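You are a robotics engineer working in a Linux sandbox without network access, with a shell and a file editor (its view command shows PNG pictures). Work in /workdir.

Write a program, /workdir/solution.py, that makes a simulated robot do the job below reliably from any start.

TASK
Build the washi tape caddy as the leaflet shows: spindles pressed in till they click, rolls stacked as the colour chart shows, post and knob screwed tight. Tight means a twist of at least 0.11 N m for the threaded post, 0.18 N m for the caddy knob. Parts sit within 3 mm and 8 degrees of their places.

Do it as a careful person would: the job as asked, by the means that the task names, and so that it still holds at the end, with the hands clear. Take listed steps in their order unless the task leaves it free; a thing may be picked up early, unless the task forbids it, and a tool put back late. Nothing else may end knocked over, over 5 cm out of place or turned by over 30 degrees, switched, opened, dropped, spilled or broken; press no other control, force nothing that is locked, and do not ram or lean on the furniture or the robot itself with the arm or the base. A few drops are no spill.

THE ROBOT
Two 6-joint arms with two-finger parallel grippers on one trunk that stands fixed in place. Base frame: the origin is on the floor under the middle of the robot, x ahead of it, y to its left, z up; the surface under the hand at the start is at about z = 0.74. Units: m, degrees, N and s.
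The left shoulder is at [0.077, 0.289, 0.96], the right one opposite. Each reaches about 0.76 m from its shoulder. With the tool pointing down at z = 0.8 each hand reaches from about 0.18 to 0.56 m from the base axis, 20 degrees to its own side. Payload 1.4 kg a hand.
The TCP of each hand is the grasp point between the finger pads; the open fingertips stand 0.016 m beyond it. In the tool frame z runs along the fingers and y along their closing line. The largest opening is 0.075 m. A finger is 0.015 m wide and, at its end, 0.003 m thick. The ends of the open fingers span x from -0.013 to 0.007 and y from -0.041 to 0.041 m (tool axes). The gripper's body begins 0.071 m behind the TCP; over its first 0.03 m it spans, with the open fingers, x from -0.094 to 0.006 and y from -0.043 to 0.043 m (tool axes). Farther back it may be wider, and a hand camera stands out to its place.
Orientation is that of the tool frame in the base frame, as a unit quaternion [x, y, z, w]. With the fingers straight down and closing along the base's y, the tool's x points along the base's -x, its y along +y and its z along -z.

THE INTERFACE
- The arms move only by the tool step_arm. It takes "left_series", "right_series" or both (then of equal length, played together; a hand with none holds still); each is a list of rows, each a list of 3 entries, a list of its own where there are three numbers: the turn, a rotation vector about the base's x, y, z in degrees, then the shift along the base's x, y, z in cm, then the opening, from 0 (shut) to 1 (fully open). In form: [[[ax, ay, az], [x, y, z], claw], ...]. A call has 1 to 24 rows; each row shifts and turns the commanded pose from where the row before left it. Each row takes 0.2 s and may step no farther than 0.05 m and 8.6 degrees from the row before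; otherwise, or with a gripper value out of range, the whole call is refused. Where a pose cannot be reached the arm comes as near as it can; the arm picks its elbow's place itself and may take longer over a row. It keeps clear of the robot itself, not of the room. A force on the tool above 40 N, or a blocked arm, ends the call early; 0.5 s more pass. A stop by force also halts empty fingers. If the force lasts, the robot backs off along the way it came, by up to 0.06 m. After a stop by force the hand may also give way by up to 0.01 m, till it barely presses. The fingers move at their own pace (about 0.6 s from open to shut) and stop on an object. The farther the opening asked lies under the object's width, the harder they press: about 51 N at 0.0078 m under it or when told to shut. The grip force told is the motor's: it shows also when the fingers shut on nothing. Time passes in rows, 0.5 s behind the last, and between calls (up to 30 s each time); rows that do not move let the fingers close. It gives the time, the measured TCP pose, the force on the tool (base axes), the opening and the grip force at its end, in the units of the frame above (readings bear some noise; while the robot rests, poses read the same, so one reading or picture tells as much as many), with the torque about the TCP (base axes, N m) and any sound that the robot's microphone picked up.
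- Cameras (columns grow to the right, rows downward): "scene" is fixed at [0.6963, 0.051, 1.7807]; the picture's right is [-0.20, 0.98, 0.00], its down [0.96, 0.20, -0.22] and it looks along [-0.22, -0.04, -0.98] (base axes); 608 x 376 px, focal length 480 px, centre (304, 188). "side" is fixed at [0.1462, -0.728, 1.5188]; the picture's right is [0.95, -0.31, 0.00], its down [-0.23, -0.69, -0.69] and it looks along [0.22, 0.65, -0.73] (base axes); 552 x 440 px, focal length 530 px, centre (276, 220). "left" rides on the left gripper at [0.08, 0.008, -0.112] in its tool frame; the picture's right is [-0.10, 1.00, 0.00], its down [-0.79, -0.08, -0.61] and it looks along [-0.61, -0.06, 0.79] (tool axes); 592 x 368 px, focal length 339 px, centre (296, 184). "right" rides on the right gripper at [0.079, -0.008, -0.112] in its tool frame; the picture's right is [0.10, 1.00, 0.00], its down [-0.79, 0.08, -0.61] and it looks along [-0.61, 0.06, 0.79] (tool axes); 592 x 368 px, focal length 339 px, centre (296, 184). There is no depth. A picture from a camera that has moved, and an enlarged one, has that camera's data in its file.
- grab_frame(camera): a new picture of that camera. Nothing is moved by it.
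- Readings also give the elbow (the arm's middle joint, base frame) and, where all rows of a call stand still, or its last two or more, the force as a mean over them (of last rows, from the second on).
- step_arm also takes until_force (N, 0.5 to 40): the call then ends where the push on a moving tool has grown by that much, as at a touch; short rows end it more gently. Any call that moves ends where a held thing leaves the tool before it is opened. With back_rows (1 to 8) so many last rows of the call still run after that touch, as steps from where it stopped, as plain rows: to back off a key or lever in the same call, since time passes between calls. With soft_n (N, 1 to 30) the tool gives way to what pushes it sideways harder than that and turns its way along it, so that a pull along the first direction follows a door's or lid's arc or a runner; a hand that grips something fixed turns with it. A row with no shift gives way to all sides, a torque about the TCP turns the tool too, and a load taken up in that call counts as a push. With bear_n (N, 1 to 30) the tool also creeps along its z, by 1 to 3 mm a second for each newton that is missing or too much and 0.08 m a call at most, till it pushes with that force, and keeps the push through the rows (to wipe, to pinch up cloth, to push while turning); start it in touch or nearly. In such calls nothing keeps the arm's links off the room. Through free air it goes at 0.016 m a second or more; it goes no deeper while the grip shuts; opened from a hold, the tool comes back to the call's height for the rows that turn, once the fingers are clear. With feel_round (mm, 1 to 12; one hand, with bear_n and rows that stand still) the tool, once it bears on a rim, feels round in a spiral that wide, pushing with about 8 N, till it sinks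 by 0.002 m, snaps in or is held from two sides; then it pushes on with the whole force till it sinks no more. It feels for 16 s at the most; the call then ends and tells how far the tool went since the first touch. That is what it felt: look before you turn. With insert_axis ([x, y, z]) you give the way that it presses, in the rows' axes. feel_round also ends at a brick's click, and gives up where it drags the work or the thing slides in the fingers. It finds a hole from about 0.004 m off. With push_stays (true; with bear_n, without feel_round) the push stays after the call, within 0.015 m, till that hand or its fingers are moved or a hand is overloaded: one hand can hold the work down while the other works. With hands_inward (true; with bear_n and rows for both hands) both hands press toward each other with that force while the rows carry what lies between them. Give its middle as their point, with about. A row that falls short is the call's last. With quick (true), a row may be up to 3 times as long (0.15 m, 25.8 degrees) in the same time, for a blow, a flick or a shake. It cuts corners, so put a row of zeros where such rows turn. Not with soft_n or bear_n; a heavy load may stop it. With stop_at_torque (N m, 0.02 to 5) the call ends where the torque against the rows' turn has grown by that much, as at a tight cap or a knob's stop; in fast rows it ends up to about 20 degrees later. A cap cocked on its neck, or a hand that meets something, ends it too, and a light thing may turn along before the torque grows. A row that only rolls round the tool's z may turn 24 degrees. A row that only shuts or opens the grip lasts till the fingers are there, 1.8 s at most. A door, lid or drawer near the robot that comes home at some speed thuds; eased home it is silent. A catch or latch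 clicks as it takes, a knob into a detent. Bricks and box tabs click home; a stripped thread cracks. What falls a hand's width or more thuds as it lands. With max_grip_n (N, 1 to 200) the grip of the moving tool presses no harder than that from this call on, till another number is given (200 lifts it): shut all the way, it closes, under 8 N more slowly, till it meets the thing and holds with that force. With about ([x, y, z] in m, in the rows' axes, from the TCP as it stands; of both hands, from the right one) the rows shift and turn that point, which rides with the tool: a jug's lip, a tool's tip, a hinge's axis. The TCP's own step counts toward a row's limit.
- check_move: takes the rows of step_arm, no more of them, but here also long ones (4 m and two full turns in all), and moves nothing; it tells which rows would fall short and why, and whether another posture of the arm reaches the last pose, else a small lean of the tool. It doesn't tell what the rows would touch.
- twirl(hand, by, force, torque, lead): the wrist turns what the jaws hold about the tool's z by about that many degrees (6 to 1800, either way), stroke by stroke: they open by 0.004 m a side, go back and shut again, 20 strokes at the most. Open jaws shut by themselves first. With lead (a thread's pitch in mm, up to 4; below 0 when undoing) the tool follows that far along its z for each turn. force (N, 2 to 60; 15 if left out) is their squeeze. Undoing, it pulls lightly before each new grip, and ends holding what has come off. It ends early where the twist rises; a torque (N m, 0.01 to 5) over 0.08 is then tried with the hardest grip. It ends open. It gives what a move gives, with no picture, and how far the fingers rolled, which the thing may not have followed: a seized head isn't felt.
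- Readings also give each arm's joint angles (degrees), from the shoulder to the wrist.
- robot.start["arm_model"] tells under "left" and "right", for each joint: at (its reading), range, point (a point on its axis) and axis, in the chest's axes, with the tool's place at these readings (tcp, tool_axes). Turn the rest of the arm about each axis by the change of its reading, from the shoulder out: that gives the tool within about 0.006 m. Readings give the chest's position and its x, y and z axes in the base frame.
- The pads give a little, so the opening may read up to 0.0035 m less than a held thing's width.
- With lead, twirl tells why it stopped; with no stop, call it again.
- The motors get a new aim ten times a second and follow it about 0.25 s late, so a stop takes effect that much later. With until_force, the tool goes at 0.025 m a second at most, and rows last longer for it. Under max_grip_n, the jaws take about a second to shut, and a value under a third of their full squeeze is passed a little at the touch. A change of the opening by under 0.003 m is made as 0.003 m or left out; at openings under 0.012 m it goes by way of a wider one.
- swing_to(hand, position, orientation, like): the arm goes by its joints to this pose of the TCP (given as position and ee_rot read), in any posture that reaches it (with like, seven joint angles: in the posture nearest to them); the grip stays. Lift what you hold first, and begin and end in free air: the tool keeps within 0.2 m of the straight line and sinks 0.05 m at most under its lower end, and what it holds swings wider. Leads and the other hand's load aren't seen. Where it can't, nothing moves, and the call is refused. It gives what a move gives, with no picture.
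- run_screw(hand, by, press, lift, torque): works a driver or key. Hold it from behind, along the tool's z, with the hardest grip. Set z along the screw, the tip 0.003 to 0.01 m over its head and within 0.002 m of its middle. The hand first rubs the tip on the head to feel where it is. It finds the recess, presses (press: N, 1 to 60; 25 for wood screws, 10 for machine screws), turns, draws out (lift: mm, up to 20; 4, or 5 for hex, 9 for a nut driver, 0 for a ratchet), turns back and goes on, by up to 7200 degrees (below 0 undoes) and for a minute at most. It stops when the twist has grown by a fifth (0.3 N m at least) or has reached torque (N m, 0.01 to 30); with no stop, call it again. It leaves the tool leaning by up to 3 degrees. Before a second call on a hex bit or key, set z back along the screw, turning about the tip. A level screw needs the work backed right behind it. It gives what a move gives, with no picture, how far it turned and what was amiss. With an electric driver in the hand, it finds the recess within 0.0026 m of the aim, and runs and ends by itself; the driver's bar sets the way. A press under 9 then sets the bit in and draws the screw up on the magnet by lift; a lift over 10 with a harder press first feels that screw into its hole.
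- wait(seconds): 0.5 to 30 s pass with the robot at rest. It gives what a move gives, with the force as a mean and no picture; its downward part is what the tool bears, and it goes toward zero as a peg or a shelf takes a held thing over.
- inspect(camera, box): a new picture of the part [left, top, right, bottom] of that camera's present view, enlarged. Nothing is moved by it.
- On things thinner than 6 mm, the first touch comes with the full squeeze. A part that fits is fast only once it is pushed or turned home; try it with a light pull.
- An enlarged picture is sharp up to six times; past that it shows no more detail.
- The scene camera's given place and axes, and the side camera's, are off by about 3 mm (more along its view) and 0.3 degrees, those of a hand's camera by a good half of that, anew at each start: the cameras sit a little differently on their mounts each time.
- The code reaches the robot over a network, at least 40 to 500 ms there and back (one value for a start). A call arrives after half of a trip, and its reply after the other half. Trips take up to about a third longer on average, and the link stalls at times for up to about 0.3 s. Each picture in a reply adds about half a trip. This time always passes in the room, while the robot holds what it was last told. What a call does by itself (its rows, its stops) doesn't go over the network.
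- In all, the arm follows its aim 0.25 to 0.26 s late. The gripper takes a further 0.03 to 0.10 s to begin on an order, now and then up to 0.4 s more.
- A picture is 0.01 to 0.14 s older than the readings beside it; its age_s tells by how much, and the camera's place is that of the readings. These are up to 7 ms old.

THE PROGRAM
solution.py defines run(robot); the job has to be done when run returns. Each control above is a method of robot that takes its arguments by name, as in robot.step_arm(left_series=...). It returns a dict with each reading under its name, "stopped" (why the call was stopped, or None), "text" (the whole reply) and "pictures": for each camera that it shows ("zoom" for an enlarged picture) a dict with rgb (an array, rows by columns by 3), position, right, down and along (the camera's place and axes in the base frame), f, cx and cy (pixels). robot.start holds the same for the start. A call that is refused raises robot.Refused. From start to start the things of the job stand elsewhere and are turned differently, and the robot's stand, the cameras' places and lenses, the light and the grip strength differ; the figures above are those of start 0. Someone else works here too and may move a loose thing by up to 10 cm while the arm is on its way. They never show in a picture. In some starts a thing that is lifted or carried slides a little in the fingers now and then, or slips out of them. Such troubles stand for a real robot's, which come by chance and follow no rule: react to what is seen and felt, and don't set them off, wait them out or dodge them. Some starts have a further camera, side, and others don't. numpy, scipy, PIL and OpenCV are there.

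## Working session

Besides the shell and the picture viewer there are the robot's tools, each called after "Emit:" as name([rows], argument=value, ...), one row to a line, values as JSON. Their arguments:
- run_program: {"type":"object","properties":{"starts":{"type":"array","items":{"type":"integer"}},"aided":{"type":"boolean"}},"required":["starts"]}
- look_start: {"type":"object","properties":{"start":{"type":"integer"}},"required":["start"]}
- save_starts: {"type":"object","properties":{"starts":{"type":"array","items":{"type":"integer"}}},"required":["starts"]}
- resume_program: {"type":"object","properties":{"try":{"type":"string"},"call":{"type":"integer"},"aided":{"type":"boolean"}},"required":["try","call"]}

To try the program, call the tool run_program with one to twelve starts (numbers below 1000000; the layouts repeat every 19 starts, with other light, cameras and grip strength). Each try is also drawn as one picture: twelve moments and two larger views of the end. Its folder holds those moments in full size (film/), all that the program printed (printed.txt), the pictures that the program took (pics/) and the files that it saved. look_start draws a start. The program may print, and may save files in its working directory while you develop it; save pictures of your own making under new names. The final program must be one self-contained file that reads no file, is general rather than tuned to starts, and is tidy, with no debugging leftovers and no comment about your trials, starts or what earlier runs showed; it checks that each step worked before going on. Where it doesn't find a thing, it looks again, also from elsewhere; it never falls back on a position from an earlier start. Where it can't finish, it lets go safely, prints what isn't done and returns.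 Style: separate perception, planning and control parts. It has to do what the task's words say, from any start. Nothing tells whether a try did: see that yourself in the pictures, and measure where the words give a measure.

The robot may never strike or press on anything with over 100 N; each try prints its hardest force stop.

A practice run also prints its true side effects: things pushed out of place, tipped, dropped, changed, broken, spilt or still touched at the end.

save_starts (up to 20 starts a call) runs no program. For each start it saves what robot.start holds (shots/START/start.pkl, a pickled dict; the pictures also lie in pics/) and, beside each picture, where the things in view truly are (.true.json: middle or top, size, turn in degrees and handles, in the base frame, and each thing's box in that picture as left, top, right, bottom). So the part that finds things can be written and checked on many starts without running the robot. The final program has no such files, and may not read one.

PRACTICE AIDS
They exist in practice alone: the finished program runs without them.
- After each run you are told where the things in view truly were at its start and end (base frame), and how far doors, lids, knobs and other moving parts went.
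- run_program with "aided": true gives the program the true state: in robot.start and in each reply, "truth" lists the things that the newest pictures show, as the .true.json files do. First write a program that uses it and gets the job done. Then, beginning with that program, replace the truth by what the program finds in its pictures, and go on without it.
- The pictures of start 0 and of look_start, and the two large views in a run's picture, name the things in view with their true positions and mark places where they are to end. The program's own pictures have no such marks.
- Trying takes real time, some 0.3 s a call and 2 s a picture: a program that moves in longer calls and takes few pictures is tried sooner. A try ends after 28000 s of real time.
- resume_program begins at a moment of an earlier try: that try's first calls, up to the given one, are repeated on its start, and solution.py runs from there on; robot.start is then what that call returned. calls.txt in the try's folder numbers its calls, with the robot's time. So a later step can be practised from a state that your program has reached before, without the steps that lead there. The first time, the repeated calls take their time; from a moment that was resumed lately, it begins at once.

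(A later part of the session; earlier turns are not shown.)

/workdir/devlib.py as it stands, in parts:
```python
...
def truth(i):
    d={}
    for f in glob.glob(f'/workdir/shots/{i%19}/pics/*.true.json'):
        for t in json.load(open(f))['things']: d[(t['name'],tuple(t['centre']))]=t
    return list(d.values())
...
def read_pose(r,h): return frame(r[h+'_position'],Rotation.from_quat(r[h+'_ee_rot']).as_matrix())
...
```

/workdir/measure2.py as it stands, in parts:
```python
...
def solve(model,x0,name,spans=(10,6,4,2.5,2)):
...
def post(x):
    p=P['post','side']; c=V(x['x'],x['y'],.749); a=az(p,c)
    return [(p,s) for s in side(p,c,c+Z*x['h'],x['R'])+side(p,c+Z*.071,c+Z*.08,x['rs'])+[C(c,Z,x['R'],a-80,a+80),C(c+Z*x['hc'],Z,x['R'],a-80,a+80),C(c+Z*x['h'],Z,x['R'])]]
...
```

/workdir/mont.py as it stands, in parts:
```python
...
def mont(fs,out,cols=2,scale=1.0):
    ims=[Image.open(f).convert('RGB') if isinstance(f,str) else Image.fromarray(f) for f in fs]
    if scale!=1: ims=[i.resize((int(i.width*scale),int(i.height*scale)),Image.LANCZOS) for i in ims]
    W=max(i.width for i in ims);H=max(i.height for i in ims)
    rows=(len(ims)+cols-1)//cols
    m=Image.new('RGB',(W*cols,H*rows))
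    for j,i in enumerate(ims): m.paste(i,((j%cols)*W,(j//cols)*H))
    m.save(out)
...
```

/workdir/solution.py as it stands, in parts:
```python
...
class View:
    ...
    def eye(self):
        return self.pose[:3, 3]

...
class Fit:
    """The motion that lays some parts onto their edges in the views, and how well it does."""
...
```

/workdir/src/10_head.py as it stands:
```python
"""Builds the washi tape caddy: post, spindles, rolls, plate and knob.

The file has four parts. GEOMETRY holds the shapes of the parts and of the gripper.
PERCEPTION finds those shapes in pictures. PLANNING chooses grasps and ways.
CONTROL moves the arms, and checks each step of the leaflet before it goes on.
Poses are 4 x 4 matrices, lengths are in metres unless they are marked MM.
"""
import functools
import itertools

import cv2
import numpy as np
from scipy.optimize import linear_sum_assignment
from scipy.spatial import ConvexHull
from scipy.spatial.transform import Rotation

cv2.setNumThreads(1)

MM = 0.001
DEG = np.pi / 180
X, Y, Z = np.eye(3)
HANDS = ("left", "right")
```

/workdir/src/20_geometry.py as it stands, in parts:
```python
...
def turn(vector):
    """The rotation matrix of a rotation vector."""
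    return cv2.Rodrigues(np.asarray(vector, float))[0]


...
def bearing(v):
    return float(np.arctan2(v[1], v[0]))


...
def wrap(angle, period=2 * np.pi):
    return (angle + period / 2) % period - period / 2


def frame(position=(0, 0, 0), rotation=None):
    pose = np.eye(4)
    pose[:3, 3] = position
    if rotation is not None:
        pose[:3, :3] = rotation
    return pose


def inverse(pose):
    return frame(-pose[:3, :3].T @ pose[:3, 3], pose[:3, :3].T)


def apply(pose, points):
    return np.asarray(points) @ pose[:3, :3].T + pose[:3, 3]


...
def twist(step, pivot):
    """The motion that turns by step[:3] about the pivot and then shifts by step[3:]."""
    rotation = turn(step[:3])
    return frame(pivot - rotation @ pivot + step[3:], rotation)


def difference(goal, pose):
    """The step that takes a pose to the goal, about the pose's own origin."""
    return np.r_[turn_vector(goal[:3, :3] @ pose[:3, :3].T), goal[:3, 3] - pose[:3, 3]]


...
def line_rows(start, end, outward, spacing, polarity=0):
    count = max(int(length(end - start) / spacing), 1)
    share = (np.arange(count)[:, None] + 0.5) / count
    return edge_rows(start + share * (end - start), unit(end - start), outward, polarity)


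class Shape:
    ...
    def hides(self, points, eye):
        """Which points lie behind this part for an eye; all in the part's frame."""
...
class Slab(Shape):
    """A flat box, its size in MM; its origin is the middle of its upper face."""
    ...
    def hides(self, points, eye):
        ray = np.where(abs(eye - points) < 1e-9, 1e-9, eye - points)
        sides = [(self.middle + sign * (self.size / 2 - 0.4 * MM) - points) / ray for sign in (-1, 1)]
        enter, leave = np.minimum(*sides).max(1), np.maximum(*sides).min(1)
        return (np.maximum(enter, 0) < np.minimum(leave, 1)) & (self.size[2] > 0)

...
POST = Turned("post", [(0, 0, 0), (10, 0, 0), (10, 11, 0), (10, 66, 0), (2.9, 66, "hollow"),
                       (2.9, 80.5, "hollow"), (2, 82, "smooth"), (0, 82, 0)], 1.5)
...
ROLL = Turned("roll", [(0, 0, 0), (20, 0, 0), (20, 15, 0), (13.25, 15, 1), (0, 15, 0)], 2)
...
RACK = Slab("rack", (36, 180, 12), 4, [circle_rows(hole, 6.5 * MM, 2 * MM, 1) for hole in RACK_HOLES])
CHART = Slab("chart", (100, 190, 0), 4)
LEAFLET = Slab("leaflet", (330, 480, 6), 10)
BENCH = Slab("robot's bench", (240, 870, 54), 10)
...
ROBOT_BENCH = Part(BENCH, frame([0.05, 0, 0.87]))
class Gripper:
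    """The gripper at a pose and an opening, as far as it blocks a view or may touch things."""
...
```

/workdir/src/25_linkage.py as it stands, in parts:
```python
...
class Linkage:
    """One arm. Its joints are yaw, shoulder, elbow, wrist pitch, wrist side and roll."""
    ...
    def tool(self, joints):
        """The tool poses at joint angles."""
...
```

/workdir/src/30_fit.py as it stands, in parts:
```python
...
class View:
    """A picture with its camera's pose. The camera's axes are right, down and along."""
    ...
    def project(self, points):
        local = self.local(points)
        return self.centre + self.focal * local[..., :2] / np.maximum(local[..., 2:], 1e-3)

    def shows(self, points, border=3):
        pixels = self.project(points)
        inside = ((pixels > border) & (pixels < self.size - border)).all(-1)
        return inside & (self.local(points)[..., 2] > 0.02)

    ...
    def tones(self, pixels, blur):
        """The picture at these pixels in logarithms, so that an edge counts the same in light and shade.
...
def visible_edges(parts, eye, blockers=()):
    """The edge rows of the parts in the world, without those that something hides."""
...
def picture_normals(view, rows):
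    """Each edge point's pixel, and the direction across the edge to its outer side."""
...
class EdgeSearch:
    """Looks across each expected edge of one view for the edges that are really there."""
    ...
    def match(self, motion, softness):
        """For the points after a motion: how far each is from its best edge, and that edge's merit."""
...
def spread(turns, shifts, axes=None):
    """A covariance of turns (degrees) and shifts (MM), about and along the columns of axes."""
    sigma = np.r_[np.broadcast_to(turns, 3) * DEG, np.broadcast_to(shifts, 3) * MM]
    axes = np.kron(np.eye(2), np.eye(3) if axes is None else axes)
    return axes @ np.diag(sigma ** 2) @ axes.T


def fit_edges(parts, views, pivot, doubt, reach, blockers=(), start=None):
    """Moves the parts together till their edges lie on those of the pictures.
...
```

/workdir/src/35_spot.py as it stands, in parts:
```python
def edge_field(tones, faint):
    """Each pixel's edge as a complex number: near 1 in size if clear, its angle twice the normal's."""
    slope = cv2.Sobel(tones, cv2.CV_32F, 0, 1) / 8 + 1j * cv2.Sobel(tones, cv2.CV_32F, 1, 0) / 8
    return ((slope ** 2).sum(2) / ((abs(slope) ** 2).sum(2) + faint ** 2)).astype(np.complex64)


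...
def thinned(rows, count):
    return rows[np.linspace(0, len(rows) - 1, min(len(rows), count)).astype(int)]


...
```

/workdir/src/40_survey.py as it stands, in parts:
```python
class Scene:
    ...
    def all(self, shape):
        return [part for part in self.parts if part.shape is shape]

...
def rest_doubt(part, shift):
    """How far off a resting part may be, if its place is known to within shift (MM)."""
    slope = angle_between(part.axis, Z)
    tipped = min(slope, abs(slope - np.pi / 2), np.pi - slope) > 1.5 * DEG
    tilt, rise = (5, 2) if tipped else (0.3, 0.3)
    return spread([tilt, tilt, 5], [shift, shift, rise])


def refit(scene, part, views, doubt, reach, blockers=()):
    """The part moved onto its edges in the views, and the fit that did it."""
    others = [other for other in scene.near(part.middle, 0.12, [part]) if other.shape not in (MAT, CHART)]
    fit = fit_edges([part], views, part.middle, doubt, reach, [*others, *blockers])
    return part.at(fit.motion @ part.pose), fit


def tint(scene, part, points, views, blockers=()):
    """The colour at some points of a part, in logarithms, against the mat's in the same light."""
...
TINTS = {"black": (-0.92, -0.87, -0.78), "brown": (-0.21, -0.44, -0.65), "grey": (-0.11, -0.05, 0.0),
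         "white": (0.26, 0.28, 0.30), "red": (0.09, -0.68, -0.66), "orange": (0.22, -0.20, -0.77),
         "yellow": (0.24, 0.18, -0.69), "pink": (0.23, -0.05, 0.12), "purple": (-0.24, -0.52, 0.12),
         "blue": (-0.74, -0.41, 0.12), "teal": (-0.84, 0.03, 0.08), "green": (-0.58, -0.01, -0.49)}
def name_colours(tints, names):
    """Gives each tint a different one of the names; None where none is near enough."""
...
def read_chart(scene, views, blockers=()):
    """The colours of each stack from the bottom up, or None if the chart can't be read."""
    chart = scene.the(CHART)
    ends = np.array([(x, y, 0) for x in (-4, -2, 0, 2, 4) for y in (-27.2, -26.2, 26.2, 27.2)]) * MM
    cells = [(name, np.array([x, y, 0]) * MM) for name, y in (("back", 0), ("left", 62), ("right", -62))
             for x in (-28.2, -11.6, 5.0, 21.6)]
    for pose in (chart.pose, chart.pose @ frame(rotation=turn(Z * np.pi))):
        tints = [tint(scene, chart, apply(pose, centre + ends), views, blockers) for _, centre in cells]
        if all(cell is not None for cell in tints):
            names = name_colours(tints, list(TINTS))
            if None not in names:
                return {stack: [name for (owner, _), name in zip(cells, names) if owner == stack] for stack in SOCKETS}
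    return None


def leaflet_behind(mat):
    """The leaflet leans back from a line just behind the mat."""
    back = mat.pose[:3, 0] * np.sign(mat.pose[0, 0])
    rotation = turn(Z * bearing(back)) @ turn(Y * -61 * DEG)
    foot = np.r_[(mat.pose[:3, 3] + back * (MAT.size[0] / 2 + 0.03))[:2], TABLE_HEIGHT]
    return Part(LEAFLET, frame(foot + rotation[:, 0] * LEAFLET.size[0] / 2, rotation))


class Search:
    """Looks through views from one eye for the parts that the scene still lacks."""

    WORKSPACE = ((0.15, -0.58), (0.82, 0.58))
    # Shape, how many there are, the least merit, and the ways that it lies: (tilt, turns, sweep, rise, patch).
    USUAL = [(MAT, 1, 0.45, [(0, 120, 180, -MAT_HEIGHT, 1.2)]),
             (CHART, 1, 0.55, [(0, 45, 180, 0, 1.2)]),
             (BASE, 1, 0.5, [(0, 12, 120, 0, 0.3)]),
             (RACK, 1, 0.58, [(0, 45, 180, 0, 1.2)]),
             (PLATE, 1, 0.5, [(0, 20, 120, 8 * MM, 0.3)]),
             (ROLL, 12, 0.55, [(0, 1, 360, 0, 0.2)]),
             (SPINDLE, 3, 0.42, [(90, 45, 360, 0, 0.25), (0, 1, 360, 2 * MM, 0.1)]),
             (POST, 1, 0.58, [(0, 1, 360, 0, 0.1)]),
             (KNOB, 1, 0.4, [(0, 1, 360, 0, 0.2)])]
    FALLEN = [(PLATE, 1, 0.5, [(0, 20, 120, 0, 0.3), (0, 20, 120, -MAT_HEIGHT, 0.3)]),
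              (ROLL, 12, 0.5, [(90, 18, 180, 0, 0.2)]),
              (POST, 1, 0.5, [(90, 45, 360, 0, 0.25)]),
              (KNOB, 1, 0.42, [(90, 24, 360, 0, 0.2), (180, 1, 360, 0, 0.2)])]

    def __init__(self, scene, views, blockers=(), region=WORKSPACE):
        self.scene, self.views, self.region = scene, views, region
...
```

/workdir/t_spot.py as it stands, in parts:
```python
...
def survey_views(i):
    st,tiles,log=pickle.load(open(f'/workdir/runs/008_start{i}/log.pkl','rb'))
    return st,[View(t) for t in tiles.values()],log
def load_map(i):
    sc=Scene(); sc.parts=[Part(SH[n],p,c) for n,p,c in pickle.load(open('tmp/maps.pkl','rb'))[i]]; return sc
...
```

View /workdir/tmp/m.png

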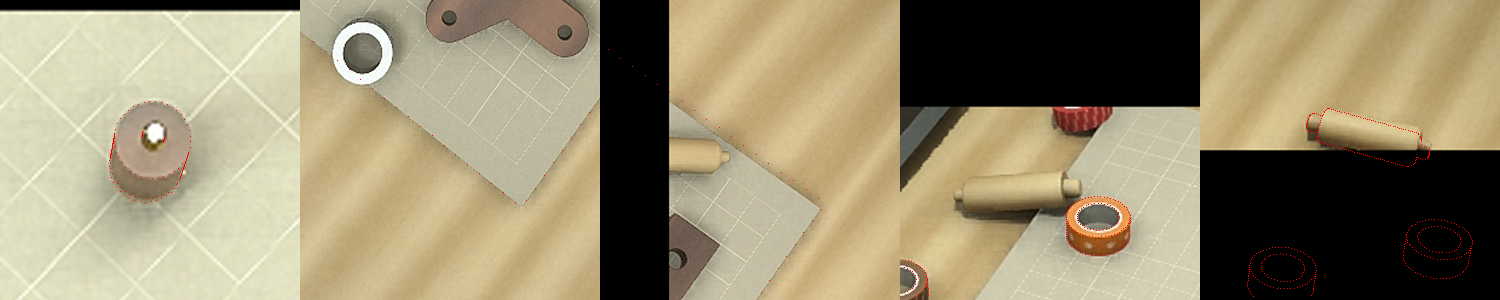

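```bash
cd /workdir && python3 - <<'E'
s=open('src/20_geometry.py').read()
s=s.replace('''CHART = Slab("chart", (100, 190, 0), 4)
''','''CHART_COLUMNS = {"back": 0.0, "left": 62 * MM, "right": -62 * MM}
CHART_ROWS = np.array([-28.2, -11.6, 5.0, 21.6]) * MM
CHART = Slab("chart", (100, 190, 0), 4,
             [line_rows(Y * (y + side * 29 * MM) - X * 35 * MM, Y * (y + side * 29 * MM) + X * 12 * MM,
                        Y * side, 4 * MM, 1) for y in CHART_COLUMNS.values() for side in (-1, 1)]
             + [line_rows(np.array([-37.6, y, 0]) * MM, np.array([-37.6, y + 68, 0]) * MM, X, 4 * MM, 1)
                for y in (-90, 22)])
''')
open('src/20_geometry.py','w').write(s)
s=open('src/40_survey.py').read()
s=s.replace("(CHART, 1, 0.55, [(0, 45, 180, 0, 1.2)])","(CHART, 1, 0.55, [(0, 120, 360, 0, 1.2)])")
s=s.replace("(0, 1, 360, 2 * MM, 0.1)","(0, 1, 360, 2 * MM, 0.05)").replace("(POST, 1, 0.58, [(0, 1, 360, 0, 0.1)])","(POST, 1, 0.58, [(0, 1, 360, 0, 0.05)])")
a=s.index('    cells = [(name'); b=s.index('def leaflet_behind')
s=s[:a]+'''    cells = [X * x + Y * y for y in CHART_COLUMNS.values() for x in CHART_ROWS]
    for pose in (chart.pose, chart.pose @ frame(rotation=turn(Z * np.pi))):
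        tints = [tint(scene, chart, apply(pose, centre + ends), views, blockers) for centre in cells]
        if all(cell is not None for cell in tints):
            names = name_colours(tints, list(TINTS))
            if None not in names:
                return {stack: names[4 * k:4 * k + 4] for k, stack in enumerate(CHART_COLUMNS)}
    return None


'''+s[b:]
open('src/40_survey.py','w').write(s)
E
cat > src/45_calibrate.py <<'E'
def locate_camera(parts, view, blockers, wide):
    """Where a camera truly is, from known parts in its picture: (pose, fit).

    With wide, the view's own pose may be off by ten degrees.
    """
    pivot = view.eye + view.pose[:3, 2] * 0.14
    starts = rough_motions(parts, view, blockers, pivot) if wide else [None]
    fits = [fit_edges(parts, [view], pivot, spread(4, 12), 8 * MM, blockers, start) for start in starts]
    fit = max(fits, key=lambda fit: fit.support)
    return inverse(fit.motion) @ view.pose, fit


def rough_motions(parts, view, blockers, pivot):
    """The likeliest few turns of the parts about the eye that lay their edges on the picture's."""
    spots = np.stack(np.meshgrid(*(np.arange(1, side, 2.0) for side in view.size)), -1)
    field = np.pad(edge_field(view.tones(spots, 2.2), 0.05), 1)
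    rows = visible_edges(parts, view.eye)
    rows = thinned(rows[view.shows(rows[:, :3], -40)], 500)
    if len(rows) < 20:
        return [None]
    _, normals = picture_normals(view, rows)
    weights = ((normals[:, 1] - 1j * normals[:, 0]) ** 2).astype(np.complex64)
    for blocker in blockers:
        far = view.eye + 0.4 * np.dstack([(spots - view.centre) / view.focal, np.ones(spots.shape[:2])]) @ view.pose[:3, :3].T
        field[1:-1, 1:-1][blocker.hides(far.reshape(-1, 3), view.eye).reshape(spots.shape[:2])] = 0
    pans = np.arange(-11, 11.1, 0.8) * DEG
    turns = Rotation.from_rotvec([(a, b, 0) for a in pans for b in pans]).as_matrix().astype(np.float32)
    found = []
    for roll, depth in itertools.product(np.arange(-9, 10, 2) * DEG, (-0.015, 0, 0.015)):
        local = (view.local(rows[:, :3]) @ turn(Z * roll).T + Z * depth).astype(np.float32)
        moved = turns @ local.T
        pixels = (view.focal * moved[:, :2] / moved[:, 2:] + view.centre[:, None]) / 2 + 1
        column, row = (np.clip(pixels[:, k], 0, field.shape[1 - k] - 1).astype(int) for k in (0, 1))
        scores = (field[row, column] @ weights).real
        best = turns[scores.argmax()].astype(float)
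        found.append((scores.max(), view.pose @ frame(best @ Z * depth, best @ turn(Z * roll)) @ inverse(view.pose)))
    found.sort(key=lambda pair: -pair[0])
    return [difference(motion @ frame(pivot), frame(pivot)) for _, motion in found[:3]]


class Calibration:
    """How one arm truly stands when its motors give a reading, learnt from its camera.

    The unknowns are an offset of each joint, the place of the arm on its stand and that of
    the camera on the hand.
    """

    PRIOR = np.r_[[4 * DEG] * 6, [0.8 * DEG] * 3, [8 * MM] * 3, [0.25 * DEG] * 3, [2.5 * MM] * 3]

    def __init__(self, linkage, camera):
        self.linkage, self.nominal_camera = linkage, camera
        self.sightings, self.covariance = [], np.diag(self.PRIOR ** 2)
        self.adopt(np.zeros(18))

    def adopt(self, values):
        self.values, self.offsets = values, values[:6]
        self.stand = twist(values[6:12], self.linkage.origin)
        self.camera = self.nominal_camera @ twist(values[12:], np.zeros(3))

    def true(self, read):
        return self.stand @ self.linkage.tool(self.linkage.joints(read) + self.offsets)

    def joints(self, true):
        """The joint readings at which the tool is truly at these poses."""
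        return self.linkage.joints(inverse(self.stand) @ true) - self.offsets

    def slack(self, joints):
        return np.minimum(self.linkage.slack(joints), self.linkage.slack(joints + self.offsets))

    def doubt(self, read):
        """How uncertain the camera's turn is at a reading, in radians."""
        values, slopes = self.values, []
        now = self.true(read) @ self.camera
        for step in np.eye(18) * 1e-4:
            self.adopt(values + step)
            slopes.append(difference(self.true(read) @ self.camera, now)[:3] / 1e-4)
        self.adopt(values)
        return float(np.sqrt(np.trace(np.transpose(slopes) @ self.covariance @ slopes)))

    def learn(self, read, camera, fit):
        """Takes in where the camera truly was at a reading."""
        covariance = fit.covariance + spread(0.12, 0.5)
        pivot = inverse(camera) @ frame(apply(inverse(fit.motion), fit.pivot))
        self.sightings.append((read, pivot, camera @ pivot, np.linalg.cholesky(np.linalg.inv(covariance)).T))
        result = least_squares(self.misses, self.values / self.PRIOR, loss="soft_l1", f_scale=2.0)
        self.adopt(result.x * self.PRIOR)
        self.covariance = np.linalg.inv(result.jac.T @ result.jac) * np.outer(self.PRIOR, self.PRIOR)

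    def misses(self, scaled):
        self.adopt(scaled * self.PRIOR)
        cameras = self.true(np.array([read for read, *_ in self.sightings])) @ self.camera
        return np.concatenate([scaled] + [weight @ difference(seen, camera @ pivot) for camera, (_, pivot, seen, weight)
                                          in zip(cameras, self.sightings)])


E
sed -i 's/from scipy.optimize import linear_sum_assignment/from scipy.optimize import least_squares, linear_sum_assignment/' src/10_head.py
python3 t_spot.py | grep -v mat
cat > t_cal.py <<'E'
from t_spot import *
import sys
def calibrate(i,n=7,verbose=True):
    st,V,log=survey_views(i); sc=load_map(i); out={}
    for h,g in zip(HANDS,(1,-1)):
        nom=inverse(read_pose(st,h))@View(st['pictures'][h]).pose
        C=Calibration(Linkage([.06,.3*g,.96]),nom); line=f'{i}{h[0]} '; errs=[]; views=[]; t=time.time()
        for k,(hh,r,pic) in enumerate([x for x in log if x[0]==h]):
            read=View(pic).pose@inverse(nom); tool=C.true(read); v=View(pic,tool@C.camera); d=C.doubt(read)
            cam,f=locate_camera(sc.parts,v,[Gripper(tool,r[h+'_grip_width']),ROBOT_BENCH],d>1.0*DEG)
            e=difference(cam@inverse(C.camera),tool)
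            line+=f'{"w" if d>DEG else ""}{f.support:.2f} '
            if k>=n: errs.append(e)
            elif f.support>.45: C.learn(read,cam,f)
            views.append((read,pic,r[h+'_grip_width'],cam,f))
        if verbose: print(line,f'{time.time()-t:.0f}s test deg',np.linalg.norm(np.array(errs)[:,:3],axis=1).__truediv__(DEG).round(2),'mm',(np.linalg.norm(np.array(errs)[:,3:],axis=1)/MM).round(1),'mount',(C.values[15:]/MM).round(1),'off',(C.offsets/DEG).round(0))
        out[h]=(C.values,nom,views)
    return out
if __name__=='__main__':
    R={i:calibrate(i) for i in range(10)}
    for i in R:
        for h in HANDS: R[i][h]=(R[i][h][0],R[i][h][1],[(a,None,c,d,(f.motion,f.pivot,f.covariance,f.support,f.seen)) for a,b,c,d,f in R[i][h][2]])
    pickle.dump(R,open('tmp/cal.pkl','wb'))
E
python3 t_cal.py
```

```text
   13s 22 True []
   14s 21 True []
   14s 22 True []
   16s 22 True []
   15s 22 True [('black', 'black washi roll', 0.753, 17, array([0.4528, 0.4012, 0.7475]), 0), ('yellow', 'yellow washi roll', 0.754, 19, array([0.3152, 0.3984, 0.7475]), 0)]
   15s 22 True []
   15s 22 True []
   15s 22 True []
   14s 22 True []
   17s 20 True []
0l w0.69 0.57 0.71 0.72 0.75 0.69 0.69 0.62 0.82 0.66 0.70  6s test deg [0.16 0.5  0.2  0.28] mm [3.2 0.6 2.7 1.2] mount [1.9 1.1 1.9] off [-1.  1. -1.  6.  2. -1.]
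0r w0.66 w0.81 0.64 0.67 0.77 0.70 0.65 0.73 0.75 0.64 0.65  6s test deg [0.56 0.34 0.35 0.39] mm [2.2 3.2 1.5 0.8] mount [ 2.5  0.7 -1.5] off [ 0.  1. -0. -1. -0.  6.]
1l w0.75 w0.69 0.82 0.80 0.67 0.74 0.71 0.73 0.73 0.77 0.77  6s test deg [0.67 0.16 0.11 0.61] mm [2.7 1.5 1.1 1.4] mount [ 1.5  1.6 -2.3] off [ 1.  1. -0. -2. -3.  2.]
1r w0.66 w0.79 0.59 0.76 0.66 0.63 0.83 0.81 0.71 0.60 0.70  7s test deg [0.58 0.47 0.17 0.25] mm [2.2 1.2 0.7 1.1] mount [-0.4 -0.4  0.5] off [-1.  1.  1.  3.  3. -4.]
2l w0.72 0.26 w0.76 0.77 0.65 0.79 0.79 0.73 0.85 0.66 0.75  6s test deg [0.56 0.33 0.22 0.23] mm [1.  0.8 1.9 0.8] mount [ 0.1 -1.  -3.2] off [-0.  1.  0. -1.  1. -3.]
2r w0.63 0.63 0.63 0.83 0.59 0.75 0.73 0.60 0.65 0.64 0.63  5s test deg [0.56 0.34 0.36 0.4 ] mm [1.8 0.8 0.7 2.2] mount [-1.3  1.7 -1.9] off [-0.  1.  0. -3.  2. -3.]
3l w0.61 0.55 0.74 0.71 0.75 0.57 0.58 0.54 0.73 0.57 0.59  5s test deg [0.16 0.28 0.34 0.47] mm [3.  2.  1.  2.6] mount [-1.7  0.6  0.3] off [ 0.  1.  1. -2. -1.  3.]
3r w0.76 0.80 0.78 0.72 0.89 0.76 0.74 0.89 0.84 0.71 0.80  5s test deg [0.3  0.41 0.44 0.59] mm [1.8 2.8 1.5 1.4] mount [0.4 1.3 0.9] off [-0.  1.  0.  3.  1.  1.]
4l w0.58 w0.52 0.65 0.61 0.54 0.57 0.54 0.61 0.56 0.56 0.60  6s test deg [0.51 0.22 0.39 0.57] mm [4.2 3.4 1.4 4.7] mount [ 1.  -2.5  0. ] off [-0.  1. -1. -2.  1.  1.]
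4r w0.65 w0.71 0.46 0.63 0.65 0.62 0.78 0.72 0.66 0.60 0.68  6s test deg [0.4  0.21 0.13 0.22] mm [4.5 4.3 2.1 2.3] mount [ 1.2 -1.  -0.2] off [ 1.  0.  1.  4. -2. -2.]
5l w0.68 0.33 0.69 0.77 0.64 0.64 0.75 0.64 0.79 0.65 0.66  5s test deg [0.41 0.39 0.21 0.45] mm [3.  1.3 2.  3.1] mount [ 1.9 -1.1 -1.8] off [ 1.  0. -0. -2. -2.  0.]
5r w0.76 0.65 0.61 0.72 0.75 0.81 0.69 0.64 0.61 0.66 0.75  5s test deg [0.26 0.41 0.14 0.66] mm [0.7 1.3 1.1 2.9] mount [ 0.5 -0.6 -1.9] off [ 0.  0.  0.  3. -0. -2.]
6l w0.51 0.23 0.67 0.72 0.59 0.48 0.49 0.47 0.58 0.51 0.51  6s test deg [0.47 0.46 0.2  0.29] mm [3.9 3.6 1.  1.8] mount [ 1.1 -0.5  0.9] off [ 1.  0.  0. -0. -2. -3.]
6r w0.77 0.88 0.71 0.69 0.88 0.76 0.64 0.86 0.84 0.69 0.75  5s test deg [0.54 0.3  0.33 0.43] mm [2.  1.6 1.6 0.9] mount [ 0.1  2.4 -1.5] off [ 1.  1.  0.  2. -0. -3.]
7l w0.54 w0.46 0.54 0.64 0.62 0.52 0.58 0.50 0.60 0.52 0.57  6s test deg [0.46 0.54 0.12 0.15] mm [2.5 2.7 1.9 1.9] mount [ 0.8 -1.  -3. ] off [-0.  0.  1. -1.  2. -2.]
7r w0.71 w0.65 0.61 0.83 0.61 0.78 0.70 0.76 0.60 0.74 0.62  6s test deg [0.2  0.15 0.12 0.53] mm [1.6 0.4 1.4 2.2] mount [-0.5  1.  -2.6] off [-0.  1.  1. -1.  1.  1.]
8l w0.76 0.25 0.26 w0.75 0.46 0.77 0.63 0.78 0.82 0.67 0.74  7s test deg [0.57 0.8  0.29 0.28] mm [1.4 3.1 2.5 1. ] mount [-0.7  0.9  1.8] off [ 0.  0. -0. -2. -1. -3.]
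8r w0.73 w0.69 0.79 0.77 0.76 0.72 0.69 0.66 0.68 0.81 0.63  5s test deg [0.16 0.38 0.18 0.68] mm [1.4 1.8 0.9 1.6] mount [ 0.2  0.9 -2. ] off [ 0.  1.  1. -3. -1.  1.]
9l w0.71 0.64 0.62 0.62 0.74 0.78 0.71 0.65 0.70 0.69 0.82  4s test deg [0.61 0.33 0.09 0.4 ] mm [3.  2.  2.1 1.5] mount [-0.8  2.3 -7.9] off [-0.  0.  1. -1. -0. -2.]
9r w0.68 w0.75 0.71 0.60 0.67 0.73 0.84 0.67 0.56 0.73 0.83  3s test deg [0.38 0.24 0.5  0.2 ] mm [0.9 0.9 1.4 1.1] mount [ 0.3  0.2 -0.7] off [-1.  1. -0. -4.  3.  5.]
```

```bash
cd /workdir && python3 - <<'E'
from t_spot import *
R=pickle.load(open('tmp/cal.pkl','rb')); ims=[]
for i,h,k in ((3,'right',8),(3,'right',6),(9,'left',8),(6,'right',7)):
    st,V,log=survey_views(i); hh,r,pic=[x for x in log if x[0]==h][k]
    val,nom,_=R[i][h]; v=View(pic,nom@twist(val[12:],np.zeros(3))); w=r[h+'_grip_width']; print(w,nom[:3,3])
    s=3; im=cv2.resize(v.rgb,None,fx=s,fy=s,interpolation=cv2.INTER_CUBIC); im=(255*(im/255)**.6).astype(np.uint8)
    for g in(-1,1):
        C=Gripper.CUTS
        for f in (lambda c:(c[2],g*w/2,c[0]),lambda c:(c[2],g*(w/2+c[3]),c[0]),lambda c:(c[1],g*w/2,c[0])):
            for c in C[:5]: cv2.circle(im,tuple((v.project(np.array(f(c)))*s).astype(int).tolist()),3,(255,0,0),-1)
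    ims.append(im[330:1000,400:1400])
mont(ims,'tmp/m.png',2,.8)
E
```

```text
0.0151 [ 0.0787 -0.0072 -0.1125]
0.0531 [ 0.0787 -0.0072 -0.1125]
0.015 [ 0.0787  0.0081 -0.1125]
0.034 [ 0.0792 -0.0072 -0.1122]
```

View /workdir/tmp/m.png

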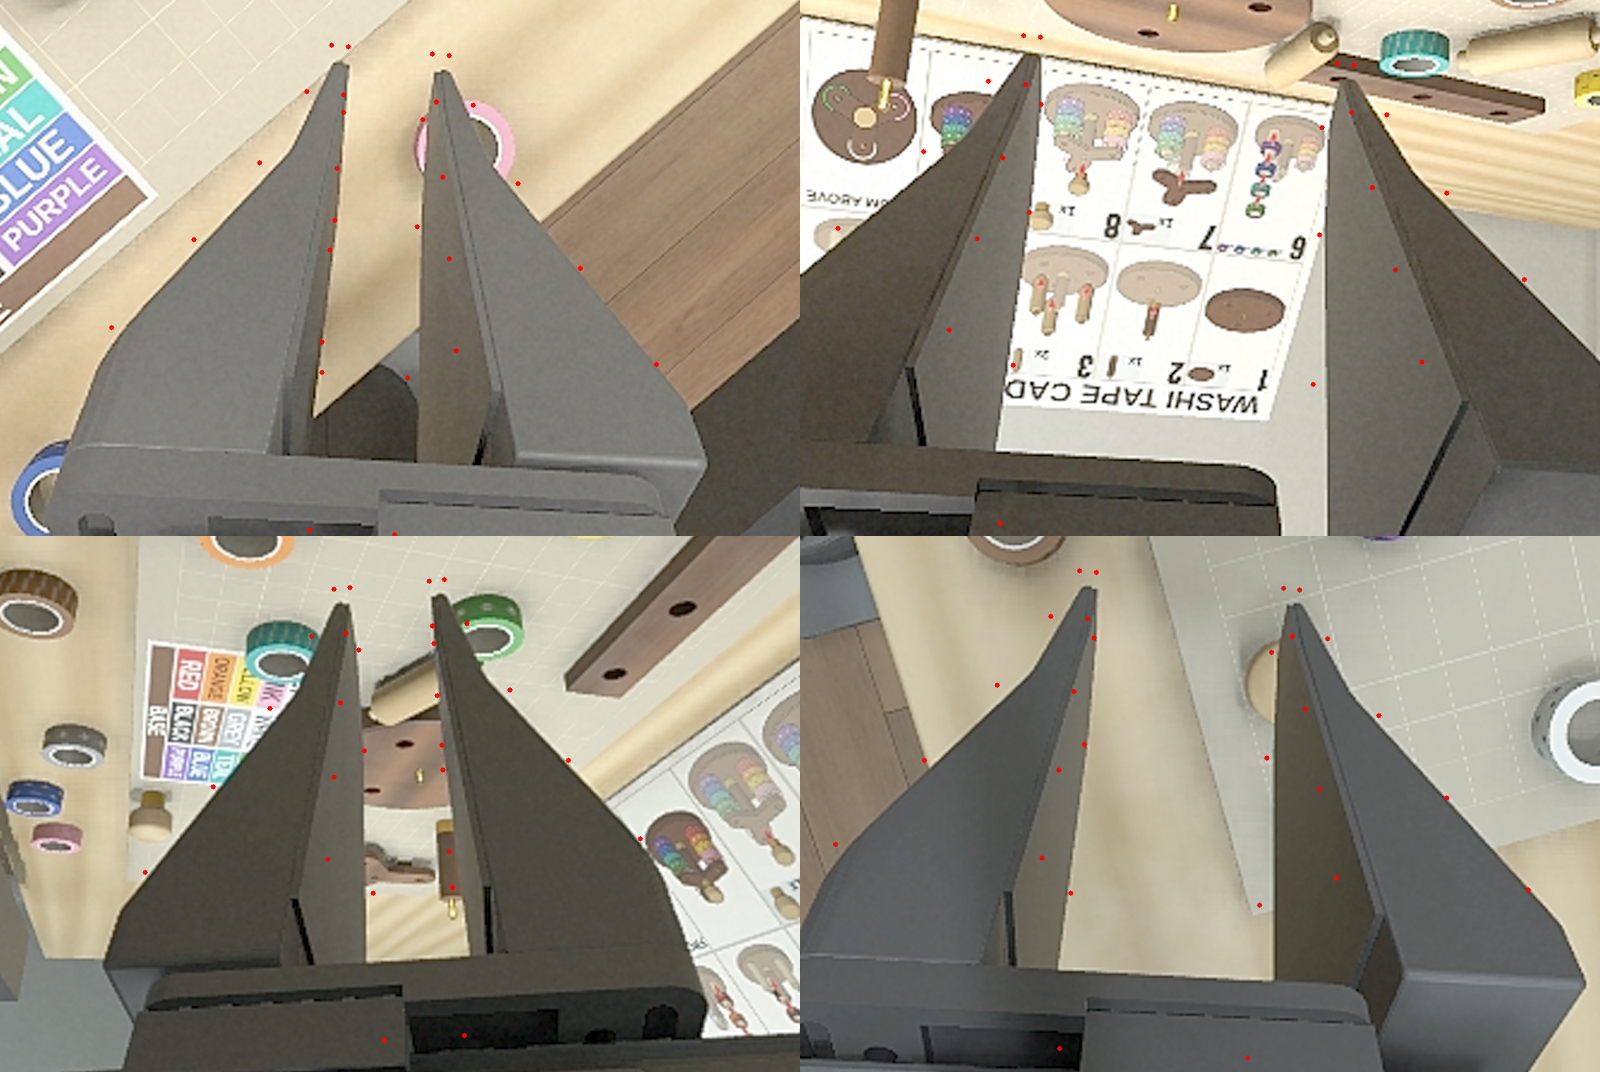

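```bash
cd /workdir && cat > t_fing.py <<'E'
from t_spot import *
R=pickle.load(open('tmp/cal.pkl','rb'))
# parametrised finger outline: vertices (x,t,z) ; inner edge on t=0
def rows_of(g,w,P):
    tipo,k1,k2,tipi,inn=[np.array([p[0],g*(w/2/MM+p[1]),p[2]])*MM for p in (P[0:3],P[3:6],P[6:9],(P[0],0,P[2]),(P[9],0,P[10]))]
    tr=np.array([P[11],g*w/2/MM,P[12]])*MM
    sh=lambda a,b,s,e:(a+(b-a)*s,a+(b-a)*e)
    return [line_rows(*sh(tipo,k1,.1,.9),Y*g,1.5*MM,1),line_rows(*sh(k1,k2,.1,.85),Y*g,2.5*MM,1),line_rows(*sh(tr,inn,.05,1),-Y*g,3*MM,1),line_rows(*sh(tipo,tipi,.15,.85),Z,.3*MM,1)]
data=[]
for i in range(10):
    st,V,log=survey_views(i)
    for h in HANDS:
        for k,(hh,r,pic) in enumerate([x for x in log if x[0]==h]):
            if k in(0,2,4,6,7,8): data.append((2*i+(h=='right'),View(pic,R[i][h][1]),r[h+'_grip_width']))
noms=np.array([R[i][h][1] for i in range(10) for h in HANDS])
for s in (0,1): print(noms[s::2].mean(0),noms[s::2].std(0)[:3,3])
nom=[frame(noms[s::2,:3,3].mean(0),Rotation.from_matrix(noms[s::2,:3,:3]).mean().as_matrix()) for s in(0,1)]
P=np.array([3,2,15, 5,6,-8, 7,22,-48, -45,-25,-3,15.]); M=np.zeros((20,6))
def camera(a,m): return nom[a%2]@twist(m*np.r_[[DEG]*3,[MM]*3],np.zeros(3))
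for reach in (5,3,1.5,1.2):
    obs=[]
    for a,v,w in data:
        v.pose=camera(a,M[a]); segs=[r for g in(-1,1) for r in rows_of(g,w,P)]; rows=np.concatenate(segs); n=[len(s) for s in segs]
        E=EdgeSearch(v,rows,reach*MM); pts,miss,mer=E.match(np.eye(4),.6)
        obs.append((a,v,w,n,E.pixels+E.normals*(miss*E.scale)[:,None],E.normals,mer))
    def f(x):
        e=[]; Pp=x[:13]; Mm=x[13:].reshape(20,6)
        for a,v,w,n,px,nr,mer in obs:
            v.pose=camera(a,Mm[a]); pts=[]
            for s,c in zip([r for g in(-1,1) for r in rows_of(g,w,Pp)],n): pts.append(s[0,:3]+(s[-1,:3]-s[0,:3])*np.linspace(0,1,c)[:,None] if len(s)==c else (s[0,:3]-(s[1,:3]-s[0,:3])/2)+(s[1,:3]-s[0,:3])*len(s)*((np.arange(c)+.5)/c)[:,None])
            e.append(((v.project(np.concatenate(pts))-px)*nr).sum(1)*np.sqrt(mer)/.5)
        return np.concatenate(e+[(Mm/[.17,.17,.17,1.7,1.7,2.5]).ravel()*3,(Pp-P)/5])
    from scipy.sparse import lil_matrix
    S=lil_matrix((sum(sum(o[3]) for o in obs)+133,133)); k=0
    for o in obs: n=sum(o[3]); S[k:k+n,:13]=1; S[k:k+n,13+6*o[0]:19+6*o[0]]=1; k+=n
    for j in range(120): S[k+j,13+j]=1
    for j in range(13): S[k+120+j,j]=1
    r=least_squares(f,np.r_[P,M.ravel()],jac_sparsity=S,loss='soft_l1',max_nfev=12,diff_step=None,x_scale='jac'); P=r.x[:13]; M=r.x[13:].reshape(20,6)
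    print(reach,P.round(2),np.median(abs(r.fun))*.5)
print(np.c_[M[:,3:],np.array([R[i][h][0][15:]/MM for i in range(10) for h in HANDS])].round(1))
print(M.std(0)); pickle.dump((P,M,nom),open('tmp/fing.pkl','wb'))
E
time python3 t_fing.py
```

```text
[[-0.0978 -0.7867 -0.6095  0.079 ]
 [ 0.9952 -0.0773 -0.06    0.0077]
 [ 0.0001 -0.6124  0.7905 -0.1124]
 [ 0.      0.      0.      1.    ]] [0.0005 0.0004 0.0002]
[[ 0.0969 -0.7869 -0.6095  0.079 ]
 [ 0.9953  0.0771  0.0588 -0.0076]
 [ 0.0007 -0.6123  0.7906 -0.1123]
 [ 0.      0.      0.      1.    ]] [0.0003 0.0004 0.0001]
5 [  4.13   3.1   16.8    5.14   6.33  -8.21   6.53  21.64 -48.83 -39.57 -30.2   -4.71  16.6 ] 0.3832825633373766
3 [  5.69   2.65  14.86   5.88   7.16 -11.71   6.11  25.11 -54.98  -5.16  12.67  -3.34  19.25] 0.20359176567007428
1.5 [  5.54   2.71  15.18   5.69   7.39 -11.68   5.89  25.28 -54.66  -6.72  11.8    0.18  17.11] 0.1345473024226199
1.2 [  5.54   2.71  15.16   5.68   7.41 -11.71   5.89  25.28 -54.66  -7.63  13.04   1.42  15.49] 0.13850433972288212
[[ 1.4  2.2  1.2  1.9  1.1  1.9]
 [ 2.3 -0.7  1.   2.5  0.7 -1.5]
 [ 1.3  1.2 -0.5  1.5  1.6 -2.3]
 [-0.9 -0.9  2.4 -0.4 -0.4  0.5]
 [ 0.3 -0.9 -1.1  0.1 -1.  -3.2]
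 [-1.3 -0.3 -0.8 -1.3  1.7 -1.9]
 [-1.2 -0.5  2.1 -1.7  0.6  0.3]
 [ 0.2  0.1  2.3  0.4  1.3  0.9]
 [ 0.8 -2.  -0.8  1.  -2.5  0. ]
 [ 0.8 -0.3 -2.9  1.2 -1.  -0.2]
 [ 1.8 -0.4 -1.8  1.9 -1.1 -1.8]
 [ 0.  -0.3 -0.   0.5 -0.6 -1.9]
 [ 0.9  0.9  0.2  1.1 -0.5  0.9]
 [-0.1  1.   0.   0.1  2.4 -1.5]
 [ 0.4 -0.3 -2.8  0.8 -1.  -3. ]
 [-1.   0.2 -0.9 -0.5  1.  -2.6]
 [-0.2  0.2  1.4 -0.7  0.9  1.8]
 [ 0.5  0.7  1.1  0.2  0.9 -2. ]
 [-0.4  1.  -4.5 -0.8  2.3 -7.9]
 [ 0.5  0.1  0.9  0.3  0.2 -0.7]]
[0.1158 0.0638 0.0918 0.9575 0.9057 1.7861]
real	0m50.139s
user	0m49.867s
sys	0m0.224s
```

```bash
cd /workdir && cat > t_cal2.py <<'E'
from t_spot import *
import sys
R=pickle.load(open('tmp/cal.pkl','rb')); P,M,nomF=pickle.load(open('tmp/fing.pkl','rb'))
def run1(i,mode):
    st,V,log=survey_views(i); sc=load_map(i)
    if mode=='truth':
        T=st['truth']+truth(i); post=np.array([t for t in T if 'post' in t['name']][0]['centre'])
        b=np.array([post[0]-.07,post[1]+.135,0]); new=[]
        for p in sc.parts:
            o={'mat':(-.03,0),'chart':(-.1317,0),'rack':(.07,.205),'plate':(.0385,-.25),'post':(.07,-.135),'base':(0,0)}.get(p.shape.name)
            if o: p.pose=frame([b[0]+o[0],b[1]+o[1],p.pose[2,3]],turn(Z*-wrap(bearing(p.pose[:3,0]),np.pi/3))@p.pose[:3,:3]); new.append(p)
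            if p.shape is ROLL:
                t=[t for t in T if t['name'].startswith(p.colour)][0]
                if t['tilt']==0: p.pose=frame([*t['centre'][:2],t['foot_top_z'][0]]); new.append(p)
        mv=np.eye(4); sc.parts=new
    views={h:[[read,pic,w,cam] for (read,_,w,cam,f),(hh,r,pic) in zip(R[i][h][2],[x for x in log if x[0]==h])] for h in HANDS}
    cals={}
    for it in range(3 if mode=='refine' else 1):
        if it:
            for p in sc.parts:
                VV=[]
                info=np.zeros((6,6)); pull=np.zeros(6)
                for h in HANDS:
                    for read,pic,w,cam in views[h]:
                        v=View(pic,cam); q,f=refit(sc,p,[v],rest_doubt(p,3),2*MM,[Gripper(cam@inverse(R[i][h][1]),w)])
                        if f.support>.5 and f.seen>25:
                            W=np.linalg.inv(f.covariance+spread(.2,.3)); info+=W; pull+=W@difference(f.motion@frame(p.middle),frame(p.middle))
                if info.any(): p.pose=twist(np.linalg.solve(info,pull),p.middle)@p.pose
        for h,g in zip(HANDS,(1,-1)):
            nom=R[i][h][1]; C=Calibration(Linkage([.06,.3*g,.96]),nom); C.adopt(R[i][h][0]); S=[]
            for x in views[h]:
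                read,pic,w,cam=x; tool=C.true(read); v=View(pic,tool@C.camera)
                cam,f=locate_camera(sc.parts,v,[Gripper(tool,w),ROBOT_BENCH],mode=='truth' and not S); x[3]=cam; S.append((read,cam,f))
                if mode=='truth' and len(S)==1: mv=cam@inverse(v.pose); C.adopt(np.r_[C.values[:6],difference(mv@C.stand@frame(C.linkage.origin),frame(C.linkage.origin)),C.values[12:]])
            cals[h]=S
    return {h:[(a,b,(f.motion,f.pivot,f.covariance,f.support,f.seen)) for a,b,f in cals[h]] for h in HANDS}
if __name__=='__main__':
    out={(i,m):run1(i,m) for i in(0,3,4,6,9) for m in('map','truth','refine')}
    pickle.dump(out,open('tmp/cal2.pkl','wb'))
E
time python3 t_cal2.py; cat > t_cal3.py <<'E'
from t_spot import *
R=pickle.load(open('tmp/cal.pkl','rb')); D=pickle.load(open('tmp/cal2.pkl','rb'))
for m in('map','truth','refine'):
    E=[];I=[]
    for i in(0,3,4,6,9):
        for h,g in zip(HANDS,(1,-1)):
            S=[(a,b,Fit(*f)) for a,b,f in D[i,m][h]]; C=Calibration(Linkage([.06,.3*g,.96]),R[i][h][1]); C.adopt(R[i][h][0])
            for a,b,f in S[:7]:
                if f.support>.45: C.learn(a,b,f)
            E+=[difference(b@inverse(C.camera),C.true(a)) for a,b,f in S[7:] if f.support>.45]
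            for a,b,f in S[7:]:
                if f.support>.45: C.learn(a,b,f)
            I+=[difference(b@inverse(C.camera),C.true(a)) for a,b,f in S if f.support>.45]
    sc=np.r_[[DEG]*3,[MM]*3]; print(m,len(E),'test',np.sqrt(((np.array(E)/sc)**2).mean(0)).round(2),'in',np.sqrt(((np.array(I)/sc)**2).mean(0)).round(2), np.sqrt(np.diag(np.mean([f.covariance for a,b,f in S],0)))/sc)
E
python3 t_cal3.py
```

```text
map 40 test [0.25 0.25 0.15 1.39 1.77 1.02] in [0.22 0.32 0.13 1.33 1.06 0.84] [0.193  0.175  0.0624 0.6864 0.7424 0.4341]
truth 40 test [0.26 0.27 0.15 1.56 1.33 1.01] in [0.18 0.21 0.13 0.99 0.87 0.72] [0.1735 0.1584 0.0696 0.654  0.6976 0.4287]
refine 40 test [0.31 0.19 0.15 1.27 1.34 1.01] in [0.23 0.24 0.13 0.98 0.99 0.75] [0.1747 0.1595 0.0593 0.637  0.6761 0.4213]
real	3m55.330s
user	3m31.324s
sys	0m6.005s
```

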